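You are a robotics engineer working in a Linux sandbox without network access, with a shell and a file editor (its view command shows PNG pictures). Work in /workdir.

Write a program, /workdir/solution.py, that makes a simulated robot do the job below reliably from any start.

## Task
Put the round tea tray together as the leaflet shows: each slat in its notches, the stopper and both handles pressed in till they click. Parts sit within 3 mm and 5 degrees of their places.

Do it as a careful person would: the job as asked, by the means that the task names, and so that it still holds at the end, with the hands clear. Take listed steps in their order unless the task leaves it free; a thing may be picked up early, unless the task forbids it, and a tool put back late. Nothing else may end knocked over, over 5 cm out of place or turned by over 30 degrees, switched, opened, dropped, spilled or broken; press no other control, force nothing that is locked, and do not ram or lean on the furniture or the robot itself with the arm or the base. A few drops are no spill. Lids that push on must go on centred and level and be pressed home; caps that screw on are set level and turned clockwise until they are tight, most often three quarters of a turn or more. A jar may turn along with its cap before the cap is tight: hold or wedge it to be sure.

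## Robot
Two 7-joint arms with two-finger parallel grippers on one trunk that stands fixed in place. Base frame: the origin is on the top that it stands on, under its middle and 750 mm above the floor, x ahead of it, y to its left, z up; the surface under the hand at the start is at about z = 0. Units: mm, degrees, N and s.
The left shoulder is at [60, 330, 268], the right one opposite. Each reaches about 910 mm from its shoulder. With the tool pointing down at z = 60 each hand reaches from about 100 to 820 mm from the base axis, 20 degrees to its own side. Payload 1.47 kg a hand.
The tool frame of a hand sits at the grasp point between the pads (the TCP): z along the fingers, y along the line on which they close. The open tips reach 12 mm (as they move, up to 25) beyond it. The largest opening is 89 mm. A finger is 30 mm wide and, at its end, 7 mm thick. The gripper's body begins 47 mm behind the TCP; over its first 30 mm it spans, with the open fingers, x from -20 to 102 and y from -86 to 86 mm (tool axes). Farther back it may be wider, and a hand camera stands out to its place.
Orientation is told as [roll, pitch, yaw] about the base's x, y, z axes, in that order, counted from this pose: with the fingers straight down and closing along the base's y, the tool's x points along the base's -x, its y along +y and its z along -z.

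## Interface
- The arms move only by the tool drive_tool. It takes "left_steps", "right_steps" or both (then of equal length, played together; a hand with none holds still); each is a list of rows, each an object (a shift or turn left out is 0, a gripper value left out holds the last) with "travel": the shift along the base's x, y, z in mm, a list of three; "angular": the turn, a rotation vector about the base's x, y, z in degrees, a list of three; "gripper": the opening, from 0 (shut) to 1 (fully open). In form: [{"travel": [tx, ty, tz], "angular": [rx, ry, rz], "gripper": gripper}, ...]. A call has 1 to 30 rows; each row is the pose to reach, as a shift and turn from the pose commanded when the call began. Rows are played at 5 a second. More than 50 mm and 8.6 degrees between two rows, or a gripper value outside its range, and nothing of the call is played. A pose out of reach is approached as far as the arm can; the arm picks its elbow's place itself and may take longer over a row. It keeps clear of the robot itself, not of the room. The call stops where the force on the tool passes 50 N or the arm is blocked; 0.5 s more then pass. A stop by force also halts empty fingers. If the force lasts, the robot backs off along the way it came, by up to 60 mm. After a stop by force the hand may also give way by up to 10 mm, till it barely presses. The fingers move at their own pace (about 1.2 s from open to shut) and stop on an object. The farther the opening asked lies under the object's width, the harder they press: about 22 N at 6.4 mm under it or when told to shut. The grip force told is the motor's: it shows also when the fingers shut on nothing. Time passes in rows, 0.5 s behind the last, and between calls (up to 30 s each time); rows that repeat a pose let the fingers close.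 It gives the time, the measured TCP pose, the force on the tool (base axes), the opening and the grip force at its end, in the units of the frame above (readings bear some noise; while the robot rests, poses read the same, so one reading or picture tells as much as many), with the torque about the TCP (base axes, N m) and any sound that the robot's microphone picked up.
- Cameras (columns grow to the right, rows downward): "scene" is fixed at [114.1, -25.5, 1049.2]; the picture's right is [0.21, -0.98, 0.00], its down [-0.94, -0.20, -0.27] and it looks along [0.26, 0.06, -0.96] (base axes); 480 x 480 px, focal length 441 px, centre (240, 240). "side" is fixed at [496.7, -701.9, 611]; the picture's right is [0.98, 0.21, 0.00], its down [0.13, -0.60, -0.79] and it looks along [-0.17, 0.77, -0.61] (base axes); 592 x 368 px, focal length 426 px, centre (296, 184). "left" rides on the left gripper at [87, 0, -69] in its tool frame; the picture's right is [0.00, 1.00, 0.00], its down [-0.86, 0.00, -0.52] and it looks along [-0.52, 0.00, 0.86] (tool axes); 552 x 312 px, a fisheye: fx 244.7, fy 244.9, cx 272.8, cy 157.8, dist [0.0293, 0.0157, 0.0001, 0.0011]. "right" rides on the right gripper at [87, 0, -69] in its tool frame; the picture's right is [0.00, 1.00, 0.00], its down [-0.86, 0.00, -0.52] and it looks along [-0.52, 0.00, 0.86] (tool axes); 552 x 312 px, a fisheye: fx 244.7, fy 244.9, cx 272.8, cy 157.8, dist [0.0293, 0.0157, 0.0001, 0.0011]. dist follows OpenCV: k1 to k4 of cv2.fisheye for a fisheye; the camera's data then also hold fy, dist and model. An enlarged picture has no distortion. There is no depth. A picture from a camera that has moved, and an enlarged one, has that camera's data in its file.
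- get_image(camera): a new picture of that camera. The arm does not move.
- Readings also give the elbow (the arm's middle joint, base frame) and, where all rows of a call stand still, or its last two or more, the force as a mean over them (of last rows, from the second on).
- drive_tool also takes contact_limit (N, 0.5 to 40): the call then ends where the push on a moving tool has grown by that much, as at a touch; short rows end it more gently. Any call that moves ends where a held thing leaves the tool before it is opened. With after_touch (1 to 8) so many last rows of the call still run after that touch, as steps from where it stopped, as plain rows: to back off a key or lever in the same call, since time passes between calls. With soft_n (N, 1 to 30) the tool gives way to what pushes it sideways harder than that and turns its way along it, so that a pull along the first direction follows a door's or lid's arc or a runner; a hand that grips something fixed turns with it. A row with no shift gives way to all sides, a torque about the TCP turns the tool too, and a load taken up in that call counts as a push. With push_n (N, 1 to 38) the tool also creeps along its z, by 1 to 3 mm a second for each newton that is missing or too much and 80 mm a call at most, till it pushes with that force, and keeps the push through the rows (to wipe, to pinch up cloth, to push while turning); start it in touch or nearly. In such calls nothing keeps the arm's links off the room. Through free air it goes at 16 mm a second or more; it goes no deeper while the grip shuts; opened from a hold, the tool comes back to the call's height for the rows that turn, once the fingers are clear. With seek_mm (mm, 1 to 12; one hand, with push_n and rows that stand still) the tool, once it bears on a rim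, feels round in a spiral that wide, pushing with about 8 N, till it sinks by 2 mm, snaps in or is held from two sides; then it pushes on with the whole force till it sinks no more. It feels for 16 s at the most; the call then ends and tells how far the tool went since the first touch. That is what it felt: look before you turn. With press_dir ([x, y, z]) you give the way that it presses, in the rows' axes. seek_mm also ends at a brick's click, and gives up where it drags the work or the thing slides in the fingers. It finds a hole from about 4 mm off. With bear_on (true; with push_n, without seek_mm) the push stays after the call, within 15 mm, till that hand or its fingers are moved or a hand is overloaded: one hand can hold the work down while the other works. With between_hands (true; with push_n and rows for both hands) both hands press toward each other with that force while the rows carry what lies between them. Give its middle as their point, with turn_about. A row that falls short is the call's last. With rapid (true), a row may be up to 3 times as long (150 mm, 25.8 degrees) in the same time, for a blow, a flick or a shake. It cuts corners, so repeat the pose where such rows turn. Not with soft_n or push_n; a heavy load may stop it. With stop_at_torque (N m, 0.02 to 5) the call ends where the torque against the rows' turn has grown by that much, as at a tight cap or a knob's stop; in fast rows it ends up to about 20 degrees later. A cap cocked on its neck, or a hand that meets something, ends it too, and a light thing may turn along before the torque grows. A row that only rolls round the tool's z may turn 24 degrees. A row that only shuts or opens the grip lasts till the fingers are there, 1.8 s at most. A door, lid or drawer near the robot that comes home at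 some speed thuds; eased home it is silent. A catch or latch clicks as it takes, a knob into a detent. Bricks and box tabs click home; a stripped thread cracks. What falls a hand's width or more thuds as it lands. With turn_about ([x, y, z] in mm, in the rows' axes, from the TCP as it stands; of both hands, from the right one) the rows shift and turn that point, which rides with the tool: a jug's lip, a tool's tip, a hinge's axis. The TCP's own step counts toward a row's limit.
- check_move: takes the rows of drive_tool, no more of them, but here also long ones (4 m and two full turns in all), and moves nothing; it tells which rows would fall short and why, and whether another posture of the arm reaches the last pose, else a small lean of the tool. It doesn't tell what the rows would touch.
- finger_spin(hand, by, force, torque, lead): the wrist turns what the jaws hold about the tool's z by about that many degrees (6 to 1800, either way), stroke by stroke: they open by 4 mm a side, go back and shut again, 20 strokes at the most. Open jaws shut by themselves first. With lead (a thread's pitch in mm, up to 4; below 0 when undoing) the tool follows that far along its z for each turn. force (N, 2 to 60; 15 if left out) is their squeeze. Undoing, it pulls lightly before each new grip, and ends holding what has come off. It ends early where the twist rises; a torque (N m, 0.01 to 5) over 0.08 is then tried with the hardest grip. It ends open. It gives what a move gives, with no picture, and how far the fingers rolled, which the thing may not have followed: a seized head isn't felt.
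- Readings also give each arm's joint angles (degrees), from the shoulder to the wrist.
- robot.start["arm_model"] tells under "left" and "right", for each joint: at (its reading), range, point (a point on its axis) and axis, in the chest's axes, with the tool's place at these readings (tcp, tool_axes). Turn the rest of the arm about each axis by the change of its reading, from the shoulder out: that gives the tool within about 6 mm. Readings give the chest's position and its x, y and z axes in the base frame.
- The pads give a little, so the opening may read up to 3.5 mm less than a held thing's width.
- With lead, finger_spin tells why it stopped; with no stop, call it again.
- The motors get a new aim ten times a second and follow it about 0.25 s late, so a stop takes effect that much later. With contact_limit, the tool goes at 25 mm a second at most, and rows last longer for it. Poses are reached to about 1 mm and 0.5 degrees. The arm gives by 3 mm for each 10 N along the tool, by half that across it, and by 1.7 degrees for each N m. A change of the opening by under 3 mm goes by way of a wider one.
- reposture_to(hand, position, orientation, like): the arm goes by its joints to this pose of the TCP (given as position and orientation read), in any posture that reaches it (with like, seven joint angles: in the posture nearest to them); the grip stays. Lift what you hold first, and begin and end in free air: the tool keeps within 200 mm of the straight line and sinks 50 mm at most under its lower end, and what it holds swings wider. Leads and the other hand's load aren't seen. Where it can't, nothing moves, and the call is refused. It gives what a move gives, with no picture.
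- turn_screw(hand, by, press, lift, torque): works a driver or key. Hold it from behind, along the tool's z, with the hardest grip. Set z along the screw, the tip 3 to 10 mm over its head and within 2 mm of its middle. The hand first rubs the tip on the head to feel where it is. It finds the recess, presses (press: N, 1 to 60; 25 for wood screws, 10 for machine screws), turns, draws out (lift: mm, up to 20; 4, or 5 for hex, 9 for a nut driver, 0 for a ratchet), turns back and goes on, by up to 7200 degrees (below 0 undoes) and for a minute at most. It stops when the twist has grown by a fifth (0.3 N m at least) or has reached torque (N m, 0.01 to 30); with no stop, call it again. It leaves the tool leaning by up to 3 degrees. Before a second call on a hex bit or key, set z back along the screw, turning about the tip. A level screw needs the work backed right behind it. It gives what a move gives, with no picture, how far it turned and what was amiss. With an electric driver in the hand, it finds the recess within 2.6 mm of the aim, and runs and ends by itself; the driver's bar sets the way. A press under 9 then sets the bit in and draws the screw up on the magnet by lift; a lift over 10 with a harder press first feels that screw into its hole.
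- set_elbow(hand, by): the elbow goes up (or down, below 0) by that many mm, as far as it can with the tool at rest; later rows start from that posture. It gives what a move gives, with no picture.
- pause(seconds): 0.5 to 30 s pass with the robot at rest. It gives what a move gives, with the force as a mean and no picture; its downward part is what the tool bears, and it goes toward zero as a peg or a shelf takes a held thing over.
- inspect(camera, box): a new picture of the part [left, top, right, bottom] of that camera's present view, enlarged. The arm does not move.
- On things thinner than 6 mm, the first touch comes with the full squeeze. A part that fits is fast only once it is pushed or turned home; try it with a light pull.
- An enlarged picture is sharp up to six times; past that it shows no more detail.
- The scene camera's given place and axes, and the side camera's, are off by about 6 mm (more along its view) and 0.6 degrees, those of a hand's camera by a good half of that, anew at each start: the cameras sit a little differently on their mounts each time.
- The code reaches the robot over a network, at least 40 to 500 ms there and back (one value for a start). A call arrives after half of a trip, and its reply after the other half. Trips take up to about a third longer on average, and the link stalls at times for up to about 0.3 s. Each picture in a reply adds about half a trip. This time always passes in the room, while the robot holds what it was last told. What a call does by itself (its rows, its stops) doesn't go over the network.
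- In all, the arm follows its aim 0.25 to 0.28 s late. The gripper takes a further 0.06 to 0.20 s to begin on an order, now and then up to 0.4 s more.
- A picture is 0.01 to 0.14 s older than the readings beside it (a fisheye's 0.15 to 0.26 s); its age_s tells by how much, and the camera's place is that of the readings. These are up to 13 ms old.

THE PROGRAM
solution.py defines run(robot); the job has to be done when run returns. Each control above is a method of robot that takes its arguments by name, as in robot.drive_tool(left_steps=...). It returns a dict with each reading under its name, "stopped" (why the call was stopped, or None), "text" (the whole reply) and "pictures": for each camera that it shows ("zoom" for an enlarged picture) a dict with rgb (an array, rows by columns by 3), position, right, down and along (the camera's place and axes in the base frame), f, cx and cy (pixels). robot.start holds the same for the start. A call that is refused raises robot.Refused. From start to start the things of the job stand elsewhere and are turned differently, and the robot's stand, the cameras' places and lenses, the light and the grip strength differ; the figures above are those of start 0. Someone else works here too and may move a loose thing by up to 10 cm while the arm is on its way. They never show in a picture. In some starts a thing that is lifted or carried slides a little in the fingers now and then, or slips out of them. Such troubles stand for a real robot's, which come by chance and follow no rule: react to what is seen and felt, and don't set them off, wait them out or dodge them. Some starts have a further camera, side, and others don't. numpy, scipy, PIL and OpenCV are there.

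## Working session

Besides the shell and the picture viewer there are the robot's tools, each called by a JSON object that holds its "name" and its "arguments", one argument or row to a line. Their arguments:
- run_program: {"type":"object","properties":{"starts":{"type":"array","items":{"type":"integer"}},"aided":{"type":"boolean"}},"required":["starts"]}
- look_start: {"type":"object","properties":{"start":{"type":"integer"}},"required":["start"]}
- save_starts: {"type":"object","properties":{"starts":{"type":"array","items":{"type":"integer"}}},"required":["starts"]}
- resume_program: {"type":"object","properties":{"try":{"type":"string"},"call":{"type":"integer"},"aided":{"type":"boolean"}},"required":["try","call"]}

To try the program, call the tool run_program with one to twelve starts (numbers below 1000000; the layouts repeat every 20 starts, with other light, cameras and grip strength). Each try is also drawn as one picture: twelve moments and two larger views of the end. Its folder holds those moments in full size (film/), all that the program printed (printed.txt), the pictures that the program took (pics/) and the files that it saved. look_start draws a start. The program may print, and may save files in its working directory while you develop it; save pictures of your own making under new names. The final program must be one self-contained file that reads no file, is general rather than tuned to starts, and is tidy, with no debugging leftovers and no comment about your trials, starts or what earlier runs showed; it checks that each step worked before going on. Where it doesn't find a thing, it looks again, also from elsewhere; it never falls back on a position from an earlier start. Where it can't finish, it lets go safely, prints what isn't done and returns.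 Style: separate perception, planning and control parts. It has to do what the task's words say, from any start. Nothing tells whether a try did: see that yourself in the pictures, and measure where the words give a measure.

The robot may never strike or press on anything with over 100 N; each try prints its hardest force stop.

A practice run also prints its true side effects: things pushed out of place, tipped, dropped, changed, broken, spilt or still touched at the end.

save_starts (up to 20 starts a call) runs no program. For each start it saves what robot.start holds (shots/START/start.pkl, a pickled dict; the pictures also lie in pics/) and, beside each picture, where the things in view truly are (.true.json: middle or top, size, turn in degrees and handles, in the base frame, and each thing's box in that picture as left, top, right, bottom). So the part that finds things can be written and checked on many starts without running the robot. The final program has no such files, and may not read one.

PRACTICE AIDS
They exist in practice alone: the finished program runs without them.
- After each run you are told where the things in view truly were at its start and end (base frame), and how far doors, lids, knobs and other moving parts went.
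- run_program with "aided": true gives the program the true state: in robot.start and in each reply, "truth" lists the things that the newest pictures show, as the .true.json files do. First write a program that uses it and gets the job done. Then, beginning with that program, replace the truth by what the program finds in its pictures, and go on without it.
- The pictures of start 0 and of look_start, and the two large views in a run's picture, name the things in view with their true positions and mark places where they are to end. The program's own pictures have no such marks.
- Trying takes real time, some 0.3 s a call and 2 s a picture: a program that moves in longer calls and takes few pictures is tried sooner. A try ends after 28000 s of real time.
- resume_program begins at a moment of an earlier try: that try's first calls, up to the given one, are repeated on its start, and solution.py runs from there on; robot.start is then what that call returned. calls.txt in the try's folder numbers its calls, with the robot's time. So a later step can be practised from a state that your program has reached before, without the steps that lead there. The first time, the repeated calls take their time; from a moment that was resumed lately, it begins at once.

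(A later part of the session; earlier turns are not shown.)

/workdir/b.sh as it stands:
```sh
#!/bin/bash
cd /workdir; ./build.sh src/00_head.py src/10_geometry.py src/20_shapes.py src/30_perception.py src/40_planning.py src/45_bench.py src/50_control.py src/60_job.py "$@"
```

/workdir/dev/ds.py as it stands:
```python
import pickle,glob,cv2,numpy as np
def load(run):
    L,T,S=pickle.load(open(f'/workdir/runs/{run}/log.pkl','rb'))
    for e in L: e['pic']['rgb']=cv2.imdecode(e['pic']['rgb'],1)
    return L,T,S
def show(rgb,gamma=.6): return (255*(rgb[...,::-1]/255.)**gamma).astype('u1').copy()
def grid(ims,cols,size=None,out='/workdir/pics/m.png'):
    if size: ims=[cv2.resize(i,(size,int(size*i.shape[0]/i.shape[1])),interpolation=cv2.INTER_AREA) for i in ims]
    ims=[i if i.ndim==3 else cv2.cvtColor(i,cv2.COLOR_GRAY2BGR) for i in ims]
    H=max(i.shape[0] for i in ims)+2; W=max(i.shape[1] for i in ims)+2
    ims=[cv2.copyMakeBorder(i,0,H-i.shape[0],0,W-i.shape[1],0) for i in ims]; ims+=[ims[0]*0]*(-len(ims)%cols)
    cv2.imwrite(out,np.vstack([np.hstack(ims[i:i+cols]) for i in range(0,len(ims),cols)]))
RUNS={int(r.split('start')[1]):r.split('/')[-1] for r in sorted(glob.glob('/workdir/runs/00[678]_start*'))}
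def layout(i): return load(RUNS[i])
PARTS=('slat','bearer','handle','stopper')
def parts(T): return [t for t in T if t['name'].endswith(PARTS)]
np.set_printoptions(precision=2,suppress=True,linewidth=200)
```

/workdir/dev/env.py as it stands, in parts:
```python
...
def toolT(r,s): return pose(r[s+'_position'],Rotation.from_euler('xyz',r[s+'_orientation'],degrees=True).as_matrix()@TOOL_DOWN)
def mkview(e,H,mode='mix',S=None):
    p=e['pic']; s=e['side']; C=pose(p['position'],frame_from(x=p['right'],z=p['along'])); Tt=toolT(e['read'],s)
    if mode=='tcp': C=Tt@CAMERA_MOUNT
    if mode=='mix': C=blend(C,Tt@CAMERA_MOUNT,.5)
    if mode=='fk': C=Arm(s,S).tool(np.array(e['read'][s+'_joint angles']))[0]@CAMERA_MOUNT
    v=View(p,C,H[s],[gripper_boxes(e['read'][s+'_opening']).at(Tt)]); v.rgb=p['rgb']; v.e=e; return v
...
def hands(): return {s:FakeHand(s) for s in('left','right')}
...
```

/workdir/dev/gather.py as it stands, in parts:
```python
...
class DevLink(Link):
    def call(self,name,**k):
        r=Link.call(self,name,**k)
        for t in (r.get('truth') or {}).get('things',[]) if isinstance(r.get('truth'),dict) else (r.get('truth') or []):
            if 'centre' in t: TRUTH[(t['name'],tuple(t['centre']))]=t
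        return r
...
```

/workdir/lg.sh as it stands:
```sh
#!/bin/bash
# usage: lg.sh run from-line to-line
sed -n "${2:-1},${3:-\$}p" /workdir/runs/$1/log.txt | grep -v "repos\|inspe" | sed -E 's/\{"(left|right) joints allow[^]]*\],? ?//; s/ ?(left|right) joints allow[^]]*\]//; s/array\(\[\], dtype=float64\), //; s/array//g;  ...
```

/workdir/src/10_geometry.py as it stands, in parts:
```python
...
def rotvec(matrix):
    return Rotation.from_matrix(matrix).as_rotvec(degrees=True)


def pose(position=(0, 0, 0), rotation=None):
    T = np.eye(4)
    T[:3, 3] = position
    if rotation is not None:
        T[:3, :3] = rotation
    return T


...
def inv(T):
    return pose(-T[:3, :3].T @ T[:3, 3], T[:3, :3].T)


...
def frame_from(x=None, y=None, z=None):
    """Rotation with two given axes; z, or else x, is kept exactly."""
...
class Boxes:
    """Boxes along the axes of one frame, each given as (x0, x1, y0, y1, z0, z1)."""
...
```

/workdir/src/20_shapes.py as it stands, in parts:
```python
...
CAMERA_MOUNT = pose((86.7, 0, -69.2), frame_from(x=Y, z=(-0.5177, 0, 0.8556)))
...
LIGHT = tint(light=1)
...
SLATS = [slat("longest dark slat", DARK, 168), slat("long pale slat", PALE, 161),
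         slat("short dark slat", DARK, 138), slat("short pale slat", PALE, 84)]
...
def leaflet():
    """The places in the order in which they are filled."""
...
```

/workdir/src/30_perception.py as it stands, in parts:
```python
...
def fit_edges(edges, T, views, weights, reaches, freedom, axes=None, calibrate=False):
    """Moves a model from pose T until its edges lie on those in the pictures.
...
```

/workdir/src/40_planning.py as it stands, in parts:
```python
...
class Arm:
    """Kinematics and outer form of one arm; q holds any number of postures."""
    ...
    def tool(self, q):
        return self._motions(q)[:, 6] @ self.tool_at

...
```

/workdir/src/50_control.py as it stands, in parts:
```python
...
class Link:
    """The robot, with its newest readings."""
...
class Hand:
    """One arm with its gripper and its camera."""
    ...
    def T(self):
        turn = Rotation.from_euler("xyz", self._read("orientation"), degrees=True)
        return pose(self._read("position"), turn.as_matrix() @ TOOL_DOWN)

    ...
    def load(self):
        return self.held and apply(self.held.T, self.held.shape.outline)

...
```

View /workdir/runs/009_start10/film.png

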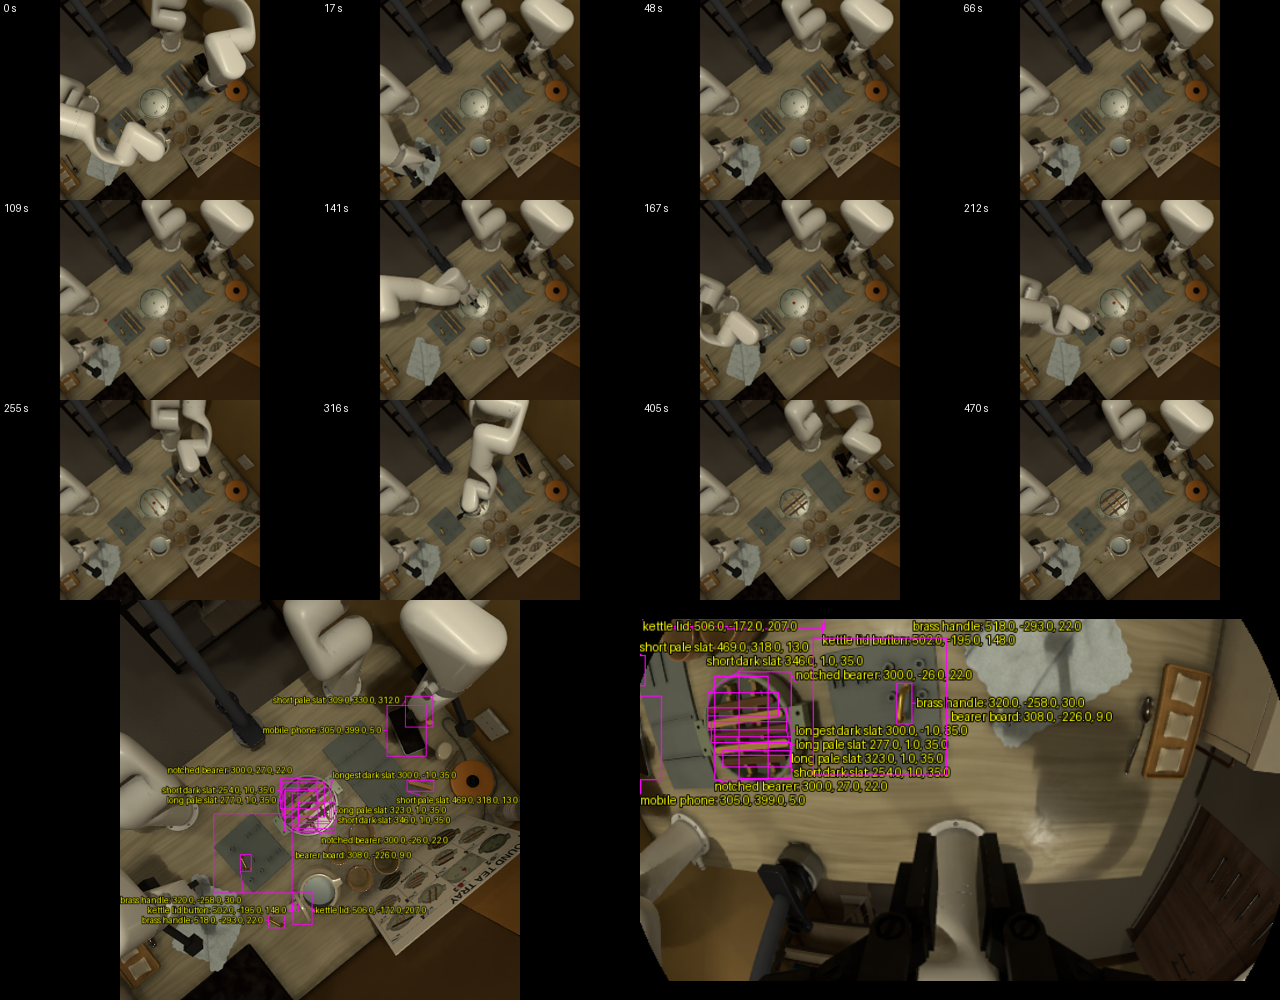

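```bash
cd /workdir && sed -n 66,86p runs/009_start10/calls.txt | cut -c1-400; grep -n "TEXT" runs/009_start10/log.txt | cut -c1-600 | head; ./lg.sh 009_start10 260 460 | grep -v "^== \(find\|pick\|exam\)"
```

```text
66 112.5 s inspect
67 118.5 s drive_tool
68 122.9 s reposture_to
69 123.0 s inspect
70 126.0 s drive_tool
71 128.8 s drive_tool
72 130.3 s drive_tool
73 133.8 s drive_tool
74 137.7 s reposture_to
75 141.2 s reposture_to
76 141.4 s inspect
77 142.8 s drive_tool
78 145.8 s drive_tool
79 148.8 s drive_tool
80 151.9 s drive_tool
81 152.9 s drive_tool
82 154.6 s drive_tool
83 155.8 s drive_tool
84 157.1 s drive_tool
85 157.2 s inspect
86 160.6 s reposture_to
112:      TEXT right joints allow a turn about the tool's z of: [60.0, -290.0] | heard: snap | stopped in row 12 (right hand): the force on the tool changed by as much as was asked; the commanded pose now lies on the row's line, as far along as the tool got
114:      TEXT right joints allow a turn about the tool's z of: [50.0, -290.0]
118:      TEXT right joints allow a turn about the tool's z of: [60.0, -290.0] | stopped in row 3 (right hand): the force on the tool changed by as much as was asked; the commanded pose now lies on the row's line, as far along as the tool got
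188:      TEXT right joints allow a turn about the tool's z of: [130.0, -230.0] | stopped in row 18 (right hand): the force on the tool changed by as much as was asked; the commanded pose now lies on the row's line, as far along as the tool got
265:      TEXT left joints allow a turn about the tool's z of: [150.0, -250.0] | stopped in row 9 (left hand): the force on the tool changed by as much as was asked; the commanded pose now lies on the row's line, as far along as the tool got
267:      TEXT left joints allow a turn about the tool's z of: [150.0, -250.0] | the left tool went since the first touch: [-1.8, 2.9, 0.0]
291:      TEXT left joints allow a turn about the tool's z of: [250.0, -180.0] | stopped in row 11 (left hand): the force on the tool changed by as much as was asked; the commanded pose now lies on the row's line, as far along as the tool got
307:      TEXT left joints allow a turn about the tool's z of: [140.0, -200.0] | stopped in row 7 (left hand): the force on the tool changed by as much as was asked; the commanded pose now lies on the row's line, as far along as the tool got
309:      TEXT left joints allow a turn about the tool's z of: [140.0, -200.0] | the left tool went since the first touch: [0.3, 3.8, -4.8] | stopped in row 5 (left hand): it sank and bears again, or is held from two sides; the commanded pose is now the measured one
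347:      TEXT left joints allow a turn about the tool's z of: [140.0, -220.0] | stopped in row 11 (left hand): the force on the tool changed by as much as was asked; the commanded pose now lies on the row's line, as far along as the tool got
 measure_tub [163] [300.9 -0. 0.2] yaw 0.0 pitch -0.0 roll 0.0 s 0.75 l 399 0.0s
== insert left long pale slat[23. 0. 33.8] [324. -16.8 56.6] yaw -90.1 pitch -2.3 roll -179.7 [real 528 cpu 61]
 #164 t=294 drive l (2, ([-0.8, 0.3, 0. ]), '') -> [322.9, -17.0, 94.7] F [-0.6, 0.6, -1.1] o 13.2 g 27.3 }
 #165 t=296 drive l (6, ([ 1.1, 0.2, -27.1]), '') lim4} -> [323.5, -17.4, 67.3] F [0.1, -0.9, -0.5] o 13.2 g 27.6 }
 #166 t=298 drive l (14, ([ 0.5, 0.6, -12.2]), '') lim5} -> [324.4, -16.8, 62.2] F [-0.8, 0.6, 0.6] o 12.9 g 28.2 stopped in row 9 (left hand): TOUCH
 TEXT | stopped in row 9 (left hand): TOUCH
 #167 t=316 drive l (5, '') {'push_n': 10, 'seek_mm': 3} -> [322.4, -14.4, 59.5] F [1.0, -4.4, 5.1] o 12.9 g 28.1 'the left tool went since the first touch': [-1.8, 2.9, 0.0]}
 TEXT | the left tool went since the first touch: [-1.8, 2.9, 0.0]
 #168 t=317 drive l (2, ([0. , 0. , 0.5]), '') -> [322.0, -14.3, 59.5] F [2.0, -4.4, 3.0] o 12.9 g 27.5 }
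 #169 t=318 drive l (2, 0.187) -> [322.1, -14.0, 59.7] F [-1.3, 0.4, 0.3] o 16.7 g 0.1 }
 #170 t=320 drive l (6, ([-0.6, -0.5, 25. ]), '') lim5} -> [319.2, -11.2, 80.3] F [0.3, 0.7, -0.2] o 16.7 g 0.0 }
 #171 t=322 drive l (3, ([ 0., 0., 35.]), '') -> [320.1, -12.7, 115.8] F [1.2, 0.1, -0.1] o 16.7 g 0.0 }
== confirm left long pale slat[23. 0. 33.8] [real 579 cpu 61]
 fit in confirm [172] long pale slat [322.4 4. 37.8] yaw 90.6 pitch -2.5 roll -1.0 s 0.70 l 432 from [324.1 -0.1 34. ] yaw 90.0 pitch 0.0 roll 0.0
== fill long pale slat[-23. 0. 33.8] [real 580 cpu 61]
 measure_part [174, 176] long pale slat [296.1 168.3 20.4] yaw 0.0 pitch 0.5 roll -1.1 s 0.84 l 561 1.1s
 #177 t=329 drive l (2, 0.247) -> [296.2, 149.9, 156.3] F [-0.4, -0.4, -0.3] o 22.0 g 0.3 }
== grasp left T [295.9 168.8 45.1] yaw 0.0 pitch 0.5 roll 178.9 grip (13, 0.0, ([ 0. , 0. , 24.7])) long pale slat[296.1 168.3 20.4] [real 594 cpu 63]
 fit in grasp [179] long pale slat [296.6 168.6 20.7] yaw 0.1 pitch 1.0 roll -0.5 s 0.85 l 498 from [296.1 168.3 20.4] yaw 0.0 pitch 0.5 roll -1.1
 fit in grasp [174, 176, 179] long pale slat [296.2 168.5 20. ] yaw 0.0 pitch 0.4 roll -0.5 s 0.85 l 540 from [296.1 168.3 20.4] yaw 0.0 pitch 0.5 roll -1.1
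 #180 t=334 drive l (5, ([ 0.9, -0.3, -30.7]), '') lim5} -> [295.6, 169.4, 59.7] F [-0.4, 0.1, 0.4] o 22.0 g 0.0 }
 #181 t=338 drive l (11, ([ 0.4, -0.4, -14.9]), '') lim3} -> [297.4, 168.4, 44.9] F [0.7, -0.1, 0.8] o 22.0 g 0.2 stopped in row 11 (left hand): TOUCH
 TEXT | stopped in row 11 (left hand): TOUCH
 #182 t=339 drive l (2, ([-0., 0., 1.]), '') -> [297.2, 168.4, 45.9] F [0.0, -0.3, -0.5] o 22.0 g 0.1 }
 #183 t=340 drive l (2, 0.0) -> [297.2, 168.4, 45.8] F [-0.3, -0.4, 0.5] o 13.0 g 28.1 }
 #184 t=343 drive l (8, ([ 0. , 0. , 51.4]), '') lim8} -> [297.3, 168.1, 96.5] F [0.6, 0.1, -1.0] o 13.0 g 27.8 }
== line_up left long pale slat[-23. 0. 33.8] [real 608 cpu 63]
 measure_held [186] long pale slat [278.1 -0.7 71.2] yaw -90.4 pitch 0.6 roll -0.5 s 0.71 l 239 0.0s
 measure_held [186] long pale slat [278.1 -0.7 70.7] yaw -89.4 pitch 2.7 roll 89.9 s 0.43 l 254 0.0s
 held [-1.2 -0. 25.3] yaw 0.4 pitch -0.7 roll 179.6 13 opening 13.0
 measure_tub [186] [300.8 0.5 0.3] yaw 0.4 pitch -0.0 roll 0.0 s 0.85 l 312 0.0s
== insert left long pale slat[-23. 0. 33.8] [277.6 -1.4 59.4] yaw -89.5 pitch -0.7 roll -179.6 [real 614 cpu 64]
 #187 t=347 drive l (2, ([-0.5, 0.6, 0. ]), '') -> [277.4, -1.0, 97.3] F [-0.4, 0.0, -0.6] o 13.0 g 27.8 }
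 #188 t=349 drive l (6, ([ 0.2, -0.4, -26.9]), '') lim4} -> [278.3, -0.4, 70.5] F [0.6, 0.0, -0.8] o 13.0 g 27.9 }
 #189 t=351 drive l (14, ([ -0.7, -1. , -12.6]), '') lim5} -> [277.7, -1.9, 65.6] F [-0.2, 0.8, 0.6] o 13.0 g 28.1 stopped in row 7 (left hand): TOUCH
 TEXT | stopped in row 7 (left hand): TOUCH
 #190 t=363 drive l (5, '') {'push_n': 10, 'seek_mm': 3} -> [278.0, 0.3, 60.3] F [0.1, 0.9, 0.0] o 13.1 g 28.0 stopped in row 5 (left hand): it sank and bears again, or is held from two sides
 TEXT | the left tool went since the first touch: [0.3, 3.8, -4.8] | stopped in row 5 (left hand): it sank and bears again, or is held from two sides
 #191 t=364 drive l (2, ([0. , 0. , 0.5]), '') -> [277.7, 0.3, 60.3] F [0.2, -0.2, 0.7] o 12.7 g 28.7 }
 #192 t=365 drive l (2, 0.187) -> [277.7, 0.3, 60.2] F [0.8, -0.2, 0.9] o 16.9 g 0.0 }
 #193 t=367 drive l (6, ([-0.1, 0.3, 25. ]), '') lim5} -> [278.5, 1.3, 86.6] F [0.4, -0.9, -0.2] o 16.9 g 0.0 }
 #194 t=368 drive l (3, ([ 0., 0., 35.]), '') -> [278.0, 0.6, 121.1] F [-1.3, 0.0, 0.1] o 16.9 g 0.0 }
== confirm left long pale slat[-23. 0. 33.8] [real 667 cpu 64]
 fit in confirm [195] long pale slat [277.5 1.3 35.5] yaw 92.2 pitch 0.0 roll 0.5 s 0.70 l 515 from [277.9 0.2 34.1] yaw 90.2 pitch 0.0 roll 0.0
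== fill short dark slat[46. 0. 33.8] [real 669 cpu 64]
 measure_part [197, 199] short dark slat [296.3 197.5 19.6] yaw 0.1 pitch 0.3 roll -0.4 s 0.83 l 490 0.3s
 #200 t=375 drive l (2, 0.247) -> [296.3, 182.9, 147.1] F [-0.1, -0.5, 1.3] o 21.9 g 0.1 }
== grasp left T [296.1 197.7 44.4] yaw 0.1 pitch 0.3 roll 179.6 grip (13, 0.0, ([ 0. , 0. , 24.7])) short dark slat[296.3 197.5 19.6] [real 685 cpu 66]
 fit in grasp [202] short dark slat [296.2 197.7 19.8] yaw 0.3 pitch 1.3 roll -0.0 s 0.82 l 468 from [296.3 197.5 19.6] yaw 0.1 pitch 0.3 roll -0.4
 fit in grasp [197, 199, 202] short dark slat [296.3 197.7 19. ] yaw 0.2 pitch 0.2 roll 0.3 s 0.81 l 482 from [296.3 197.5 19.6] yaw 0.1 pitch 0.3 roll -0.4
 #203 t=380 drive l (5, ([ 0.2, 0.2, -31.6]), '') lim5} -> [296.2, 198.5, 56.3] F [-0.5, 0.3, 1.0] o 21.9 g 0.1 }
 #204 t=383 drive l (10, ([ -0.1, -0.6, -12.5]), '') lim3} -> [295.5, 197.7, 44.6] F [0.0, -0.3, 0.3] o 21.9 g 0.0 }
 #205 t=385 drive l (2, 0.0) -> [295.5, 197.7, 44.6] F [0.1, -0.4, 0.9] o 12.6 g 27.6 }
 #206 t=388 drive l (8, ([ 0. , 0. , 51.8]), '') lim8} -> [296.0, 198.4, 97.7] F [0.2, -0.1, -0.3] o 12.6 g 27.5 }
== line_up left short dark slat[46. 0. 33.8] [real 701 cpu 66]
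 measure_held [208] short dark slat [346.4 -0.2 72.1] yaw -89.6 pitch 2.8 roll -0.1 s 0.93 l 224 0.0s
 measure_held [208] short dark slat [346.4 0.3 70. ] yaw -89.6 pitch -4.1 roll 90.1 s 0.48 l 242 0.0s
 held [ 0.8 0. 24.8] yaw -0.1 pitch -2.9 roll 179.8 13 opening 12.6
 measure_tub [208] [300.1 0.5 0.3] yaw -0.1 pitch -0.0 roll 0.0 s 0.83 l 267 0.0s
== insert left short dark slat[46. 0. 33.8] [346.3 -0.1 58.8] yaw -90.1 pitch -2.9 roll -179.8 [real 709 cpu 67]
 #209 t=392 drive l (2, ([-0.1, -0.7, 0. ]), '') -> [347.2, 0.3, 96.4] F [-0.1, -0.3, 0.3] o 12.6 g 28.2 }
 #210 t=394 drive l (6, ([ -0.9, -0.4, -26.6]), '') lim4} -> [346.0, -0.3, 70.9] F [-0.1, 0.4, -0.1] o 12.6 g 27.8 }
 #211 t=396 drive l (15, ([ 0.3, 0.2, -13.6]), '') lim5} -> [345.9, 0.1, 60.8] F [0.6, 0.2, 0.8] o 12.6 g 28.1 stopped in row 11 (left hand): TOUCH
 TEXT | stopped in row 11 (left hand): TOUCH
 #212 t=398 drive l (2, ([0. , 0. , 0.5]), '') -> [346.0, -0.1, 60.8] F [-0.6, 0.5, -0.1] o 12.6 g 28.0 }
 #213 t=399 drive l (2, 0.187) -> [346.0, -0.1, 60.8] F [-0.4, -0.2, 0.5] o 16.7 g 0.0 }
 #214 t=401 drive l (6, ([-0.1, -1.4, 25. ]), '') lim5} -> [345.2, -0.8, 85.9] F [-1.0, 0.0, 0.5] o 16.7 g 0.1 }
 #215 t=402 drive l (3, ([ 0., 0., 35.]), '') -> [343.7, -0.9, 119.4] F [0.9, 0.3, 0.7] o 16.7 g 0.0 }
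== confirm left short dark slat[46. 0. 33.8] [real 730 cpu 67]
 fit in confirm [216] short dark slat [345.7 2.6 36.4] yaw 90.4 pitch -2.4 roll 0.4 s 0.83 l 476 from [346.4 0.4 34.1] yaw 90.0 pitch 0.0 roll 0.0
== fill short dark slat[-46. 0. 33.8] [real 731 cpu 67]
 measure_part [218, 220] short dark slat [326.9 380. 16.4] yaw 0.1 pitch 0.4 roll 0.2 s 0.63 l 510 0.3s
 #221 t=409 drive l (2, 0.247) -> [335.6, 370.7, 142.1] F [0.6, -0.2, -0.8] o 22.4 g 0.1 }
== grasp left T [326.8 380. 41.2] yaw 0.1 pitch 0.4 roll -179.8 grip (13, 0.0, ([ 0. , 0. , 24.7])) short dark slat[326.9 380. 16.4] [real 747 cpu 68]
 fit in grasp [223] short dark slat [325.7 380. 16.7] yaw 0.1 pitch 1.3 roll -0.4 s 0.68 l 468 from [326.9 380. 16.4] yaw 0.1 pitch 0.4 roll 0.2
 fit in grasp [218, 220, 223] short dark slat [326.3 380. 16.3] yaw 0.1 pitch 0.7 roll -0.2 s 0.62 l 496 from [326.9 380. 16.4] yaw 0.1 pitch 0.4 roll 0.2
 #224 t=414 drive l (5, ([ -0.8, 0.4, -34. ]), '') lim5} -> [326.0, 380.4, 54.5] F [-0.2, 0.1, 0.6] o 22.4 g 0.1 }
 #225 t=416 drive l (11, ([ 0.1, -0.4, -13.5]), '') lim3} -> [325.8, 380.3, 40.9] F [0.0, -0.1, -0.4] o 22.4 g 0.0 }
 #226 t=418 drive l (2, 0.0) -> [326.7, 379.6, 41.0] F [0.4, 0.9, -0.2] o 12.9 g 27.9 }
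 #227 t=421 drive l (8, ([ 0., 0., 55.]), '') lim8} -> [326.4, 379.0, 97.5] F [-0.8, -0.6, 0.0] o 12.9 g 27.7 }
== line_up left short dark slat[-46. 0. 33.8] [real 765 cpu 68]
 measure_held [229] short dark slat [253.7 -1.6 70.7] yaw -90.1 pitch 3.7 roll -0.5 s 0.73 l 230 0.0s
 measure_held [229] short dark slat [253.7 1.2 68.6] yaw -89.9 pitch -1.6 roll 89.8 s 0.56 l 235 0.0s
 held [ 0.6 -0.1 25. ] yaw 0.0 pitch -3.7 roll 179.8 13 opening 12.9
 measure_tub [229] [300.4 0.3 0.3] yaw 0.0 pitch -0.0 roll 0.0 s 0.83 l 252 0.0s
== insert left short dark slat[-46. 0. 33.8] [254.2 -0.8 59.1] yaw -89.9 pitch -3.7 roll -179.8 [real 773 cpu 69]
 #230 t=425 drive l (2, ([0.4, 0.2, 0. ]), '') -> [254.5, 0.2, 95.1] F [-0.5, 0.2, -0.1] o 12.9 g 27.9 }
 #231 t=427 drive l (6, ([ -0.3, -1. , -25. ]), '') lim4} -> [255.0, -1.8, 69.7] F [-0.2, 0.0, -0.4] o 12.9 g 28.0 }
 #232 t=430 drive l (14, ([ -0.8, 1. , -12.1]), '') lim5} -> [253.7, -1.2, 61.4] F [0.5, 0.0, 0.4] o 12.9 g 27.6 stopped in row 13 (left hand): TOUCH
 TEXT | stopped in row 13 (left hand): TOUCH
 #233 t=432 drive l (2, ([0. , 0. , 0.5]), '') -> [253.7, -0.9, 61.4] F [0.0, 0.1, -0.4] o 12.9 g 28.1 }
 #234 t=433 drive l (2, 0.187) -> [253.6, -0.9, 61.3] F [-0.7, 1.1, 0.2] o 16.6 g 0.0 }
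 #235 t=435 drive l (6, ([ 0. , -1.6, 24.9]), '') lim5} -> [253.8, -1.0, 86.7] F [0.3, -0.4, 0.8] o 16.6 g 0.1 }
 #236 t=436 drive l (3, ([ 0., 0., 35.]), '') -> [254.1, -1.8, 121.6] F [0.2, 0.0, -0.1] o 16.6 g 0.1 }
== confirm left short dark slat[-46. 0. 33.8] [real 799 cpu 69]
 fit in confirm [237] short dark slat [253.5 3. 36.4] yaw 90.0 pitch -2.8 roll 0.5 s 0.84 l 469 from [254.3 0.3 34.1] yaw 90.0 pitch 0.0 roll 0.0
== fill short pale slat[69. 0. 33.8] [real 801 cpu 69]
 measure_part [240, 243] short pale slat [546.4 228.3 7.3] yaw 73.2 pitch 0.5 roll 0.1 s 0.75 l 406 0.3s
 #244 t=447 drive l (2, 0.247) -> [550.7, 232.0, 114.0] F [0.0, 0.4, 0.6] o 22.0 g 0.1 }
== grasp left T [546.4 228.1 32.1] yaw 73.2 pitch 0.5 roll -179.9 grip (13, 0.0, ([ 0. , 0. , 24.7])) short pale slat[546.4 228.3 7.3] [real 823 cpu 71]
 fit in grasp [246] short pale slat [546.2 228.3 7.2] yaw 73.1 pitch 0.4 roll -0.6 s 0.84 l 389 from [546.4 228.3 7.3] yaw 73.2 pitch 0.5 roll 0.1
 fit in grasp [240, 243, 246] short pale slat [546.4 228.4 7.3] yaw 73.2 pitch 0.5 roll -1.0 s 0.79 l 400 from [546.4 228.3 7.3] yaw 73.2 pitch 0.5 roll 0.1
 #247 t=452 drive l (6, ([ -0.6, 0.4, -42.3]), '') lim5} -> [545.6, 226.8, 46.5] F [0.0, 0.2, 0.7] o 22.0 g 0.1 }
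 #248 t=454 drive l (11, ([ 0.7, 1.4, -14.4]), '') lim3} -> [546.8, 228.5, 32.8] F [0.5, -0.3, 0.0] o 22.0 g 0.1 }
 #249 t=456 drive l (2, 0.0) -> [546.8, 228.4, 32.9] F [-0.1, 0.4, -0.4] o 12.8 g 27.7 }
 #250 t=459 drive l (10, ([ 0., 0., 64.]), '') lim8} -> [547.3, 230.6, 96.9] F [-0.4, 0.2, 0.2] o 12.8 g 28.1 }
== line_up left short pale slat[69. 0. 33.8] [real 843 cpu 71]
 measure_held [253] short pale slat [369.1 -2. 73.7] yaw -89.8 pitch 5.6 roll -0.3 s 0.55 l 209 0.0s
 measure_held [253] short pale slat [369.1 0.7 70. ] yaw -89.8 pitch -2.3 roll 89.9 s 0.63 l 196 0.0s
 held [-0.3 -0. 26.6] yaw 0.0 pitch 2.3 roll -90.0 14 opening 12.8
 measure_tub [253] [300. 0.4 0.3] yaw -0.0 pitch -0.0 roll 0.0 s 0.86 l 207 0.0s
== pass_over left short pale slat[69. 0. 33.8] [real 857 cpu 72]
 SETBACK pass_over Misheld it cannot be fitted from this grip
 SETBACK line_up Misheld it cannot be fitted from this grip
== recover [real 858 cpu 72]
== line_up left short pale slat[69. 0. 33.8] [real 858 cpu 73]
== pass_over left short pale slat[69. 0. 33.8] [real 858 cpu 73]
 SETBACK pass_over Misheld it cannot be fitted from this grip
 SETBACK line_up Misheld it cannot be fitted from this grip
== recover [real 859 cpu 73]
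== line_up left short pale slat[69. 0. 33.8] [real 859 cpu 74]
== pass_over left short pale slat[69. 0. 33.8] [real 859 cpu 74]
 SETBACK pass_over Misheld it cannot be fitted from this grip
 SETBACK line_up Misheld it cannot be fitted from this grip
== recover [real 860 cpu 74]
```

```bash
cd /workdir && ls shots | head -30; cat build.sh; cat > dev/x_noise.py <<'EOF'
import pickle
def run(robot):
    S=pickle.load(open('/workdir/shots/10/start.pkl','rb'))
    print([k for k in robot.start], list(robot.start.get('pictures',{})))
    link=Link(robot); keep=robot.start
    class R: start=S
    l2=Link(R); h=Hand(l2,'left'); h.link=link
    r=link.call('pause',seconds=0.5)
    out=[]; c=np.zeros(3)
    def snap(tag):
        p=link.call('inspect',camera='left',box=[120,0,432,312])['pictures']['zoom']
        out.append(dict(tag=tag,c=c.copy(),pic=p,read={k:v for k,v in link.readings.items() if k.startswith('left')}))
    def mv(d,n=3,**k):
        nonlocal c
        d=np.array(d,float); c=c+d
        return link.call('drive_tool',left_steps=[{'travel':(d*min((i+1)/n,1)).tolist()} for i in range(n+1)],**k)
    snap('0')
    for d in [(1,0,0),(1,0,0),(-1,0,0),(-1,0,0),(0,1,0),(0,-1,0),(0,-1,0),(0,1,0),(0,0,-10),(0,0,10),(0,0,-20),(0.5,0,0),(-1,0,0),(0.5,0,0),(0,0,20),(10,0,0),(-10,0,0),(-10,0,0),(10,0,0),(0,10,0),(0,-10,0),(0,0,-20),(0,0,0),(0,0,1),(0,0,-1)]:
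        mv(d); snap(str(d))
    pickle.dump(out,open('noise.pkl','wb'))
    # capture range: hand is now 20 under the hover
    for dx in (0,-1,1,-2,2,-3,3):
        mv((dx,0,-7)); z0=h.T[2,3]
        r=link.call('drive_tool',left_steps=[{'travel':[0,0,-0.7*(i+1)]} for i in range(17)],contact_limit=3)
        print(dx,'z0',round(z0,1),r['left_position'],r['left_wrist_force'],r['left_wrist_torque'],(r['stopped'] or '')[:20])
        down=z0-h.T[2,3]
        if down<9:
            r=link.call('drive_tool',left_steps=[{'travel':[0,0,-0.5*(i+1)]} for i in range(6)]+[{'travel':[0,0,-3]}]*3)
            print('    more',r['left_position'],r['left_wrist_force'],r['left_wrist_torque']); down+=3
        link.call('drive_tool',left_steps=[{'travel':[0,0,(down+7)*min(i+1,4)/4]} for i in range(5)])
        link.call('drive_tool',left_steps=[{'travel':[-dx,0,0]}]*2)
EOF
./b.sh dev/x_noise.py; cat dev/gather.py | head -60
```

```text
0
1
10
11
12
13
14
15
16
17
18
19
2
3
4
5
6
7
8
9
#!/bin/bash
# usage: build.sh files... -> solution.py
cd /workdir; python - "$@" <<'P'
import sys
open('solution.py','w').write('\n\n'.join(open(f).read().rstrip('\n')+'\n' for f in sys.argv[1:]))
P
python -m py_compile solution.py && wc -l solution.py
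1785 solution.py
import pickle, time
LOG=[]; TRUTH={}
class DevLink(Link):
    def call(self,name,**k):
        r=Link.call(self,name,**k)
        for t in (r.get('truth') or {}).get('things',[]) if isinstance(r.get('truth'),dict) else (r.get('truth') or []):
            if 'centre' in t: TRUTH[(t['name'],tuple(t['centre']))]=t
        return r
def viewpoint(target,distance,yaw,pitch):
    R=tool_rotation(yaw,pitch); cam=R@CAMERA_MOUNT[:3,:3]
    return pose(np.asarray(target,float)-distance*(cam@unit((0,-.07,1)))-R@CAMERA_MOUNT[:3,3],R)
def run(robot):
    t0=time.time(); link=DevLink(robot); H={s:Hand(link,s) for s in('left','right')}
    def other(h): o=H['left' if h.side=='right' else 'right']; return (o.arm,o.q)
    def snap(h,tag,points=None,**k):
        before={a:b for a,b in link.readings.items() if a not in('pictures','truth','arm_model')}
        p=dict(h.picture(points)); p['rgb']=cv2.imencode('.png',p['rgb'])[1]
        after=None
        if tag=='tub':
            link.call('pause',seconds=.5); after={a:b for a,b in link.readings.items() if a not in('pictures','truth')}
        LOG.append(dict(tag=tag,side=h.side,pic=p,read=before,after=after,**k))
    def save(): pickle.dump((LOG,list(TRUTH.values()),{a:b for a,b in robot.start.items() if a!='pictures'}),open('log.pkl','wb'))
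    reach=max((H['left'].arm.balls(H['left'].q)[0][:,1]+H['left'].arm.radii).max(),470)
    unknown=Terrain((-700,reach)); unknown.heights[450:]=280; unknown.heights[800:]=400
    for h in H.values():
        q=h.arm.raised(h.q,335)
        if q is not None: h.hop(q)
    def park(h,ter):
        sp=Space(h.arm,ter,89,other=other(h)); q=sp.posture(pose(h.arm.shoulder+(250,0,70),tool_rotation(180)),10)
        h.travel(sp,q)
    try:
        for side,s in(('right',-1),('left',1)):
            h=H[side]
            for cam,look in(((430,130),400),((470,330),500),((400,330),290)):
                R=tool_rotation(180,31.2+np.degrees(np.arctan2(look-cam[0],450)))
                T=pose(np.array([cam[0],s*cam[1],450])-R@CAMERA_MOUNT[:3,3],R)
                sp=Space(h.arm,unknown,89,other=other(h))
                if side=='right' and cam[1]==130 and H['left'].T[1,3]<300: park(H['left'],unknown); sp=Space(h.arm,unknown,89,other=other(h))
                q=sp.posture(T,5,then=[shifted(T,(-40,0,0)),shifted(T,(0,s*40,0))])
                if q is None: print('no station',side,cam); continue
                h.travel(sp,q); snap(h,'survey',station=(side,cam),k=0)
                for k,d in((1,(-40,0,0)),(2,(0,s*40,0))):
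                    h.line(shifted(T,d),pace=45); snap(h,'survey',station=(side,cam),k=k)
            park(h,unknown)
        print('survey',link.readings['clock'],time.time()-t0); save()
        things=list(TRUTH.values())
        k=[t for t in things if t['name']=='electric kettle'][0]; d=np.array(k['centre'][:2])-(511,-140)
        tub=[t for t in things if 'tub' in t['name']]; c=np.array(tub[0]['centre'][:2] if tub else (302,0)+d,float); print('tub',tub[:1] and (tub[0]['centre'],tub[0]['yaw']),d)
        ter=Terrain((-700,535+d[1])).plus([column((511,-140)+d,65,150),column((505,-175)+d,45,245),column((497,-220)+d,20,160)]+[column((x,y)+d,40,72) for x in(468,568) for y in(-13,75)]+[column(c,115,45),column((30,0),60,900)],12)
        ter.heights[int(250+600+d[0]):,800-160+int(d[1]):800+380+int(d[1])]=340
        ter.heights[int(250+600+d[0]):,800+420+int(d[1]):]=260
        ter.heights=np.maximum(ter.heights,40)
        def views(h,target,dist,opts,n,tag,pts,apart=25,**k):
            nat=heading(target-h.arm.shoulder)+180; done=[]
            for yaw,pitch,*far in opts:
                T=viewpoint(target,dist*(far or [1])[0],nat+yaw,pitch); dirn=(T@CAMERA_MOUNT)[:3,2]
                if any(angle_between(dirn,e)<apart for e in done): continue
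                if tag=='part' and ter.clearance(np.linspace(target,(T@CAMERA_MOUNT)[:3,3],20)[6:]).min()<0: continue
                sp=Space(h.arm,ter,89,other=other(h)); q=sp.posture(T,12,near=h.q)
                if q is None: continue
```

{"name": "resume_program", "arguments": {
  "try": "009_start10",
  "call": 186
}}

```text
start 10: the program ran to its end; ended at 440 s after 85 calls; force stops 1, the hardest at 50 N; side effects: slat long a is still touched; picture: runs/010_start10/film.png
truly, at the start (base frame, mm): longest dark slat middle [296.0, 226.0, 20.0], turned 0.0 degrees; long pale slat middle [296.0, 168.0, 20.0], turned 0.0 degrees; long pale slat middle [296.0, 284.0, 20.0], turned 0.0 degrees; short dark slat middle [296.0, 197.0, 20.0], turned 0.0 degrees; short dark slat middle [327.0, 380.0, 17.0], turned 0.0 degrees; short pale slat middle [469.0, 317.0, 13.0], turned -143.0 degrees; short pale slat middle [546.0, 228.0, 7.0], turned 73.0 degrees; notched bearer middle [304.0, -165.0, 20.0], turned 4.0 degrees; notched bearer middle [306.0, -201.0, 20.0], turned 4.0 degrees; brass handle middle [320.0, -258.0, 30.0], turned 79.0 degrees; brass handle middle [518.0, -293.0, 22.0], turned 113.0 degrees; red drain stopper middle [197.0, -306.0, 11.0], turned -95.0 degrees; kettle lid middle [506.0, -172.0, 207.0], turned to 80.0 degrees (shut 0.0, open 80.0); kettle lid button middle [502.0, -195.0, 148.0], slid to -0.0 (shut 0.0, open 3.0); electric kettle middle [511.0, -140.0, 74.0], turned -99.0 degrees; stoneware cup middle [468.0, -13.0, 35.0], turned 111.0 degrees
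truly, at the end (base frame, mm): longest dark slat middle [300.0, 2.0, 35.0], turned -92.0 degrees; long pale slat middle [277.0, 2.0, 53.0], turned -90.0 degrees; long pale slat middle [323.0, 2.0, 35.0], turned -92.0 degrees; short dark slat middle [296.0, 197.0, 20.0], turned 0.0 degrees; short dark slat middle [327.0, 380.0, 17.0], turned 0.0 degrees; short pale slat middle [469.0, 318.0, 13.0], turned -143.0 degrees; short pale slat middle [546.0, 228.0, 7.0], turned 73.0 degrees; notched bearer middle [299.0, -24.0, 22.0], turned -1.0 degrees; notched bearer middle [301.0, 28.0, 22.0], turned 0.0 degrees; brass handle middle [320.0, -258.0, 30.0], turned 79.0 degrees; brass handle middle [518.0, -293.0, 22.0], turned 113.0 degrees; red drain stopper middle [301.0, 2.0, 15.0], turned 87.0 degrees; stoneware tub middle [301.0, 2.0, 21.0], turned -90.0 degrees; stoneware cup middle [468.0, -13.0, 35.0], turned 111.0 degrees; stoneware cup middle [469.0, 75.0, 35.0], turned 44.0 degrees; bearer board middle [308.0, -226.0, 9.0], turned -86.0 degrees
truly, parts that move: kettle lid turns from 0 (shut) to 80 (open) degrees: 80 at the start, 80 to 80 on the way, 80 at the end; kettle lid button slides from 0 (shut) to 3 (open) mm: -0 at the start, -0 to -0 on the way, -0 at the end; earbud case lid turns from 0 (shut) to 100 (open) degrees: -0 at the start, -0 to -0 on the way, -0 at the end; kettle switch turns from 0 (shut) to 14 (open) degrees: 0 at the start, 0 to 0 on the way, 0 at the end
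['stopped', 'text', 'clock', 'left_position', 'left_orientation', 'left_wrist_force', 'left_wrist_torque', 'left_opening', 'left_gripper_force', 'left_joint angles', 'left_elbow', 'right_position', 'right_orientation', 'right_wrist_force', 'right_wrist_torque', 'right_opening', 'right_gripper_force', 'right_joint angles', 'right_elbow', 'chest position', 'chest axes', 'stops so far', '1.33 times; it has an f, cx and cy of its own', 'pictures', 'arm_model'] ['zoom']
0 z0 69.5 [277.8, -1.3, 63.9] [0.1, -0.8, -0.3] [0.01, 0.02, -0.01] stopped in row 11 (l
    more [278.0, -1.7, 61.5] [-0.7, -0.3, 0.1] [-0.01, -0.02, 0.01]
-1 z0 71.0 [277.5, -1.6, 61.1] [-0.3, 0.8, 0.4] [0.0, 0.02, 0.02] stopped in row 16 (l
1 z0 71.2 [279.5, -0.8, 65.9] [-0.7, 0.1, 0.1] [-0.03, 0.03, -0.02] stopped in row 11 (l
    more [278.9, -1.5, 64.8] [-3.0, 0.7, 7.9] [0.06, 0.12, 0.0]
-2 z0 70.4 [277.2, -1.4, 64.5] [-0.6, 0.0, 0.6] [-0.01, -0.02, 0.0] stopped in row 11 (l
    more [276.0, -1.2, 61.6] [2.2, 1.8, 0.0] [-0.02, -0.03, 0.07]
2 z0 70.9 [280.8, -1.6, 66.8] [0.0, 0.5, 0.7] [0.0, -0.01, 0.03] stopped in row 10 (l
    more [280.6, -1.9, 66.7] [-0.4, 0.9, 8.8] [0.1, -0.02, 0.01]
-3 z0 71.0 [275.4, -0.8, 61.4] [1.3, -0.1, -1.6] [0.01, -0.05, -0.03] stopped in row 14 (l
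3 z0 72.4 [281.5, -1.1, 67.5] [-0.7, 0.3, -0.4] [0.01, -0.01, -0.02] stopped in row 10 (l
    more [280.2, -0.7, 66.5] [-1.4, 1.0, 3.3] [0.12, 0.05, 0.05]
```

```bash
cd /workdir && cat > dev/t_noise.py <<'EOF'
from env import *
D=pickle.load(open('/workdir/runs/010_start10/noise.pkl','rb')); S=pickle.load(open('/workdir/shots/10/start.pkl','rb'))
st=pickle.load(open(sorted(__import__('glob').glob('/workdir/runs/009_start10/state_17*.pkl'))[0],'rb'))
H=hands(); H['left'].camera_error=st['cam'][1]; tub=st['bench']['tub']; arm=Arm('left',S)
np.set_printoptions(precision=2,suppress=True,linewidth=200)
R=[]
for e in D:
    e['side']='left'; Tt=toolT(e['read'],'left'); v=mkview(e,H,'tcp')
    sz=SLATS[1].size/2
    cov=[Boxes(np.column_stack([-sz,sz]),Tt@pose((-1.2,0,25.3)))]+[Boxes(np.column_stack([-s.size/2,s.size/2]),tub@T) for s,T in zip([p.shape for p in leaflet()],st['fitted']) if s.long]
    f=fit_edges(partial(tub_edges,covers=cov),tub,[v],LIGHT,(3,2.5,2,1.5,1,1),(20,20,20,3,3,10))
    tip=pose((0,0,25)); true=tub@inv(f.T)@Tt@tip
    p=e['pic']; C=pose(p['position'],frame_from(x=p['right'],z=p['along']))@inv(CAMERA_MOUNT)@tip; K=arm.tool(np.array(e['read']['left_joint angles']))[0]@tip
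    r=lambda T: rotvec(T[:3,:3]@toolT(D[0]['read'],'left')[:3,:3].T)
    R.append(np.r_[true[:3,3]-e['c'],(Tt@tip)[:3,3]-e['c'],C[:3,3]-e['c'],K[:3,3]-e['c'],r(true),r(Tt),r(C),r(K)])
R=np.array(R); R-=R.mean(0)
for e,r in zip(D,R): print(f"{e['tag']:14s}",'img',r[:3],'read',r[3:6],'cam',r[6:9],'fk',r[9:12])
print('std vs cmd',R.std(0).reshape(-1,3))
for n,k in(('read',3),('cam',6),('fk',9)): print(n,'vs img',(R[:,k:k+3]-R[:,:3]).std(0),(R[:,k+12:k+15]-R[:,12:15]).std(0))
print('mix',((R[:,3:6]+R[:,6:9])/2-R[:,:3]).std(0),'mix3',((R[:,3:6]+R[:,6:9]+R[:,9:12])/3-R[:,:3]).std(0))
EOF
python dev/t_noise.py; tail -32 runs/010_start10/calls.txt
```

```text
0              img [ 0.42  0.09 -0.12] read [ 0.67  0.16 -0.19] cam [ 0.49  0.08 -0.23] fk [ 0.6   0.23 -0.14]
(1, 0, 0)      img [ 0.28 -0.38 -0.19] read [ 0.07 -0.34 -0.29] cam [ 0.36 -0.61 -0.33] fk [ 0.12 -0.65 -0.3 ]
(1, 0, 0)      img [-0.13  0.39 -0.25] read [-0.33  0.36 -0.49] cam [-0.1   0.3  -0.31] fk [ 0.01  0.55 -0.22]
(-1, 0, 0)     img [ 0.9   0.38 -0.28] read [ 0.67  0.36 -0.49] cam [ 0.9   0.3  -0.31] fk [ 1.01  0.55 -0.22]
(-1, 0, 0)     img [-0.31  0.7   0.66] read [-0.23  0.66  0.61] cam [-0.26  0.58  0.77] fk [-0.56  0.81  0.36]
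(0, 1, 0)      img [-0.18 -0.39  0.65] read [-0.13 -0.34  0.61] cam [-0.27 -0.42  0.77] fk [-0.56 -0.19  0.36]
(0, -1, 0)     img [-0.23  0.68  0.66] read [-0.13  0.66  0.61] cam [-0.26  0.58  0.77] fk [-0.56  0.81  0.36]
(0, -1, 0)     img [0.01 0.34 0.59] read [-0.03  0.36  0.51] cam [-0.01  0.42  0.51] fk [0.44 0.22 0.82]
(0, 1, 0)      img [0.41 0.31 0.35] read [0.57 0.36 0.41] cam [0.35 0.22 0.3 ] fk [-0.03 -0.02  0.41]
(0, 0, -10)    img [-0.29 -0.58 -0.97] read [-0.23 -0.54 -0.89] cam [-0.17 -0.6  -0.61] fk [-0.14 -0.17 -1.1 ]
(0, 0, 10)     img [ 0.52 -0.21 -0.97] read [ 0.67 -0.38 -0.99] cam [ 0.47 -0.11 -1.23] fk [ 0.93 -0.32 -0.78]
(0, 0, -20)    img [ 0.75 -0.58  0.19] read [ 0.67 -0.54  0.31] cam [ 0.74 -0.69  0.19] fk [ 0.21 -0.74  0.16]
(0.5, 0, 0)    img [ 0.39 -0.74  0.48] read [ 0.27 -0.74  0.51] cam [ 0.35 -0.81  0.37] fk [-0.29 -0.74  0.16]
(-1, 0, 0)     img [ 0.59 -0.16  0.4 ] read [ 0.67 -0.38  0.61] cam [ 0.63 -0.14  0.45] fk [ 0.46 -0.26  0.5 ]
(0.5, 0, 0)    img [ 0.11 -0.12  0.38] read [ 0.17 -0.34  0.51] cam [ 0.13 -0.13  0.35] fk [-0.04 -0.26  0.5 ]
(0, 0, 20)     img [0.04 0.06 0.2 ] read [ 0.07 -0.04 -0.09] cam [ 0.08  0.01 -0.01] fk [ 0.36  0.65 -0.28]
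(10, 0, 0)     img [ 0.4  -0.67 -0.36] read [ 0.27 -0.54 -0.29] cam [ 0.15 -0.59 -0.41] fk [ 0.49 -0.82 -0.1 ]
(-10, 0, 0)    img [-1.27 -0.45  0.56] read [-1.23 -0.54  0.71] cam [-1.16 -0.42  0.57] fk [-1.3  -0.85  0.41]
(-10, 0, 0)    img [-0.94 -0.11 -0.86] read [-0.83  0.52 -0.59] cam [-0.72  0.37 -0.75] fk [-1.11  0.77 -1.  ]
(10, 0, 0)     img [ 0.    0.24 -1.04] read [-0.13  0.12 -1.09] cam [-0.25  0.38 -1.13] fk [ 0.49  0.47 -1.19]
(0, 10, 0)     img [ 0.11 -0.68 -0.19] read [ 0.37 -0.64 -0.09] cam [ 0.38 -0.38  0.1 ] fk [ 0.65 -1.16  0.51]
(0, -10, 0)    img [-0.46  0.66  0.44] read [-0.73  0.66  0.51] cam [-0.66  0.78  0.46] fk [0.18 0.74 0.48]
(0, 0, -20)    img [-0.29  0.62  0.2 ] read [-0.23  0.66  0.21] cam [-0.19  0.51  0.29] fk [-0.35  0.14  0.61]
(0, 0, 0)      img [-0.05  0.49  0.51] read [-0.13  0.56  0.51] cam [-0.08  0.38  0.37] fk [-0.35  0.14  0.61]
(0, 0, 1)      img [-0.08  0.47 -0.51] read [-0.13  0.46 -0.49] cam [-0.08  0.38 -0.53] fk [-0.35  0.14 -0.39]
(0, 0, -1)     img [-0.71 -0.36 -0.56] read [-0.63 -0.54 -0.69] cam [-0.83 -0.4  -0.42] fk [-0.3  -0.05 -0.5 ]
std vs cmd [[0.49 0.47 0.55]
 [0.5  0.49 0.57]
 [0.49 0.46 0.56]
 [0.56 0.57 0.56]
 [0.07 0.04 0.05]
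 [0.04 0.   0.  ]
 [0.01 0.01 0.01]
 [0.05 0.03 0.06]]
read vs img [0.14 0.16 0.13] [0.09 0.04 0.05]
cam vs img [0.12 0.14 0.14] [0.07 0.04 0.06]
fk vs img [0.35 0.32 0.25] [0.08 0.05 0.08]
mix [0.11 0.13 0.11] mix3 [0.13 0.16 0.12]
240 381.4 s drive_tool
241 383.9 s drive_tool
242 385.5 s drive_tool
243 386.6 s drive_tool
244 388.0 s drive_tool
245 391.8 s drive_tool
246 393.5 s drive_tool
247 394.5 s drive_tool
248 395.9 s drive_tool
249 398.7 s drive_tool
250 401.2 s drive_tool
251 402.8 s drive_tool
252 403.9 s drive_tool
253 405.4 s drive_tool
254 408.4 s drive_tool
255 410.8 s drive_tool
256 412.5 s drive_tool
257 413.6 s drive_tool
258 415.0 s drive_tool
259 417.6 s drive_tool
260 420.1 s drive_tool
261 421.8 s drive_tool
262 422.9 s drive_tool
263 424.3 s drive_tool
264 427.7 s drive_tool
265 429.4 s drive_tool
266 430.4 s drive_tool
267 431.9 s drive_tool
268 434.5 s drive_tool
269 436.9 s drive_tool
270 438.6 s drive_tool
271 439.7 s drive_tool
```

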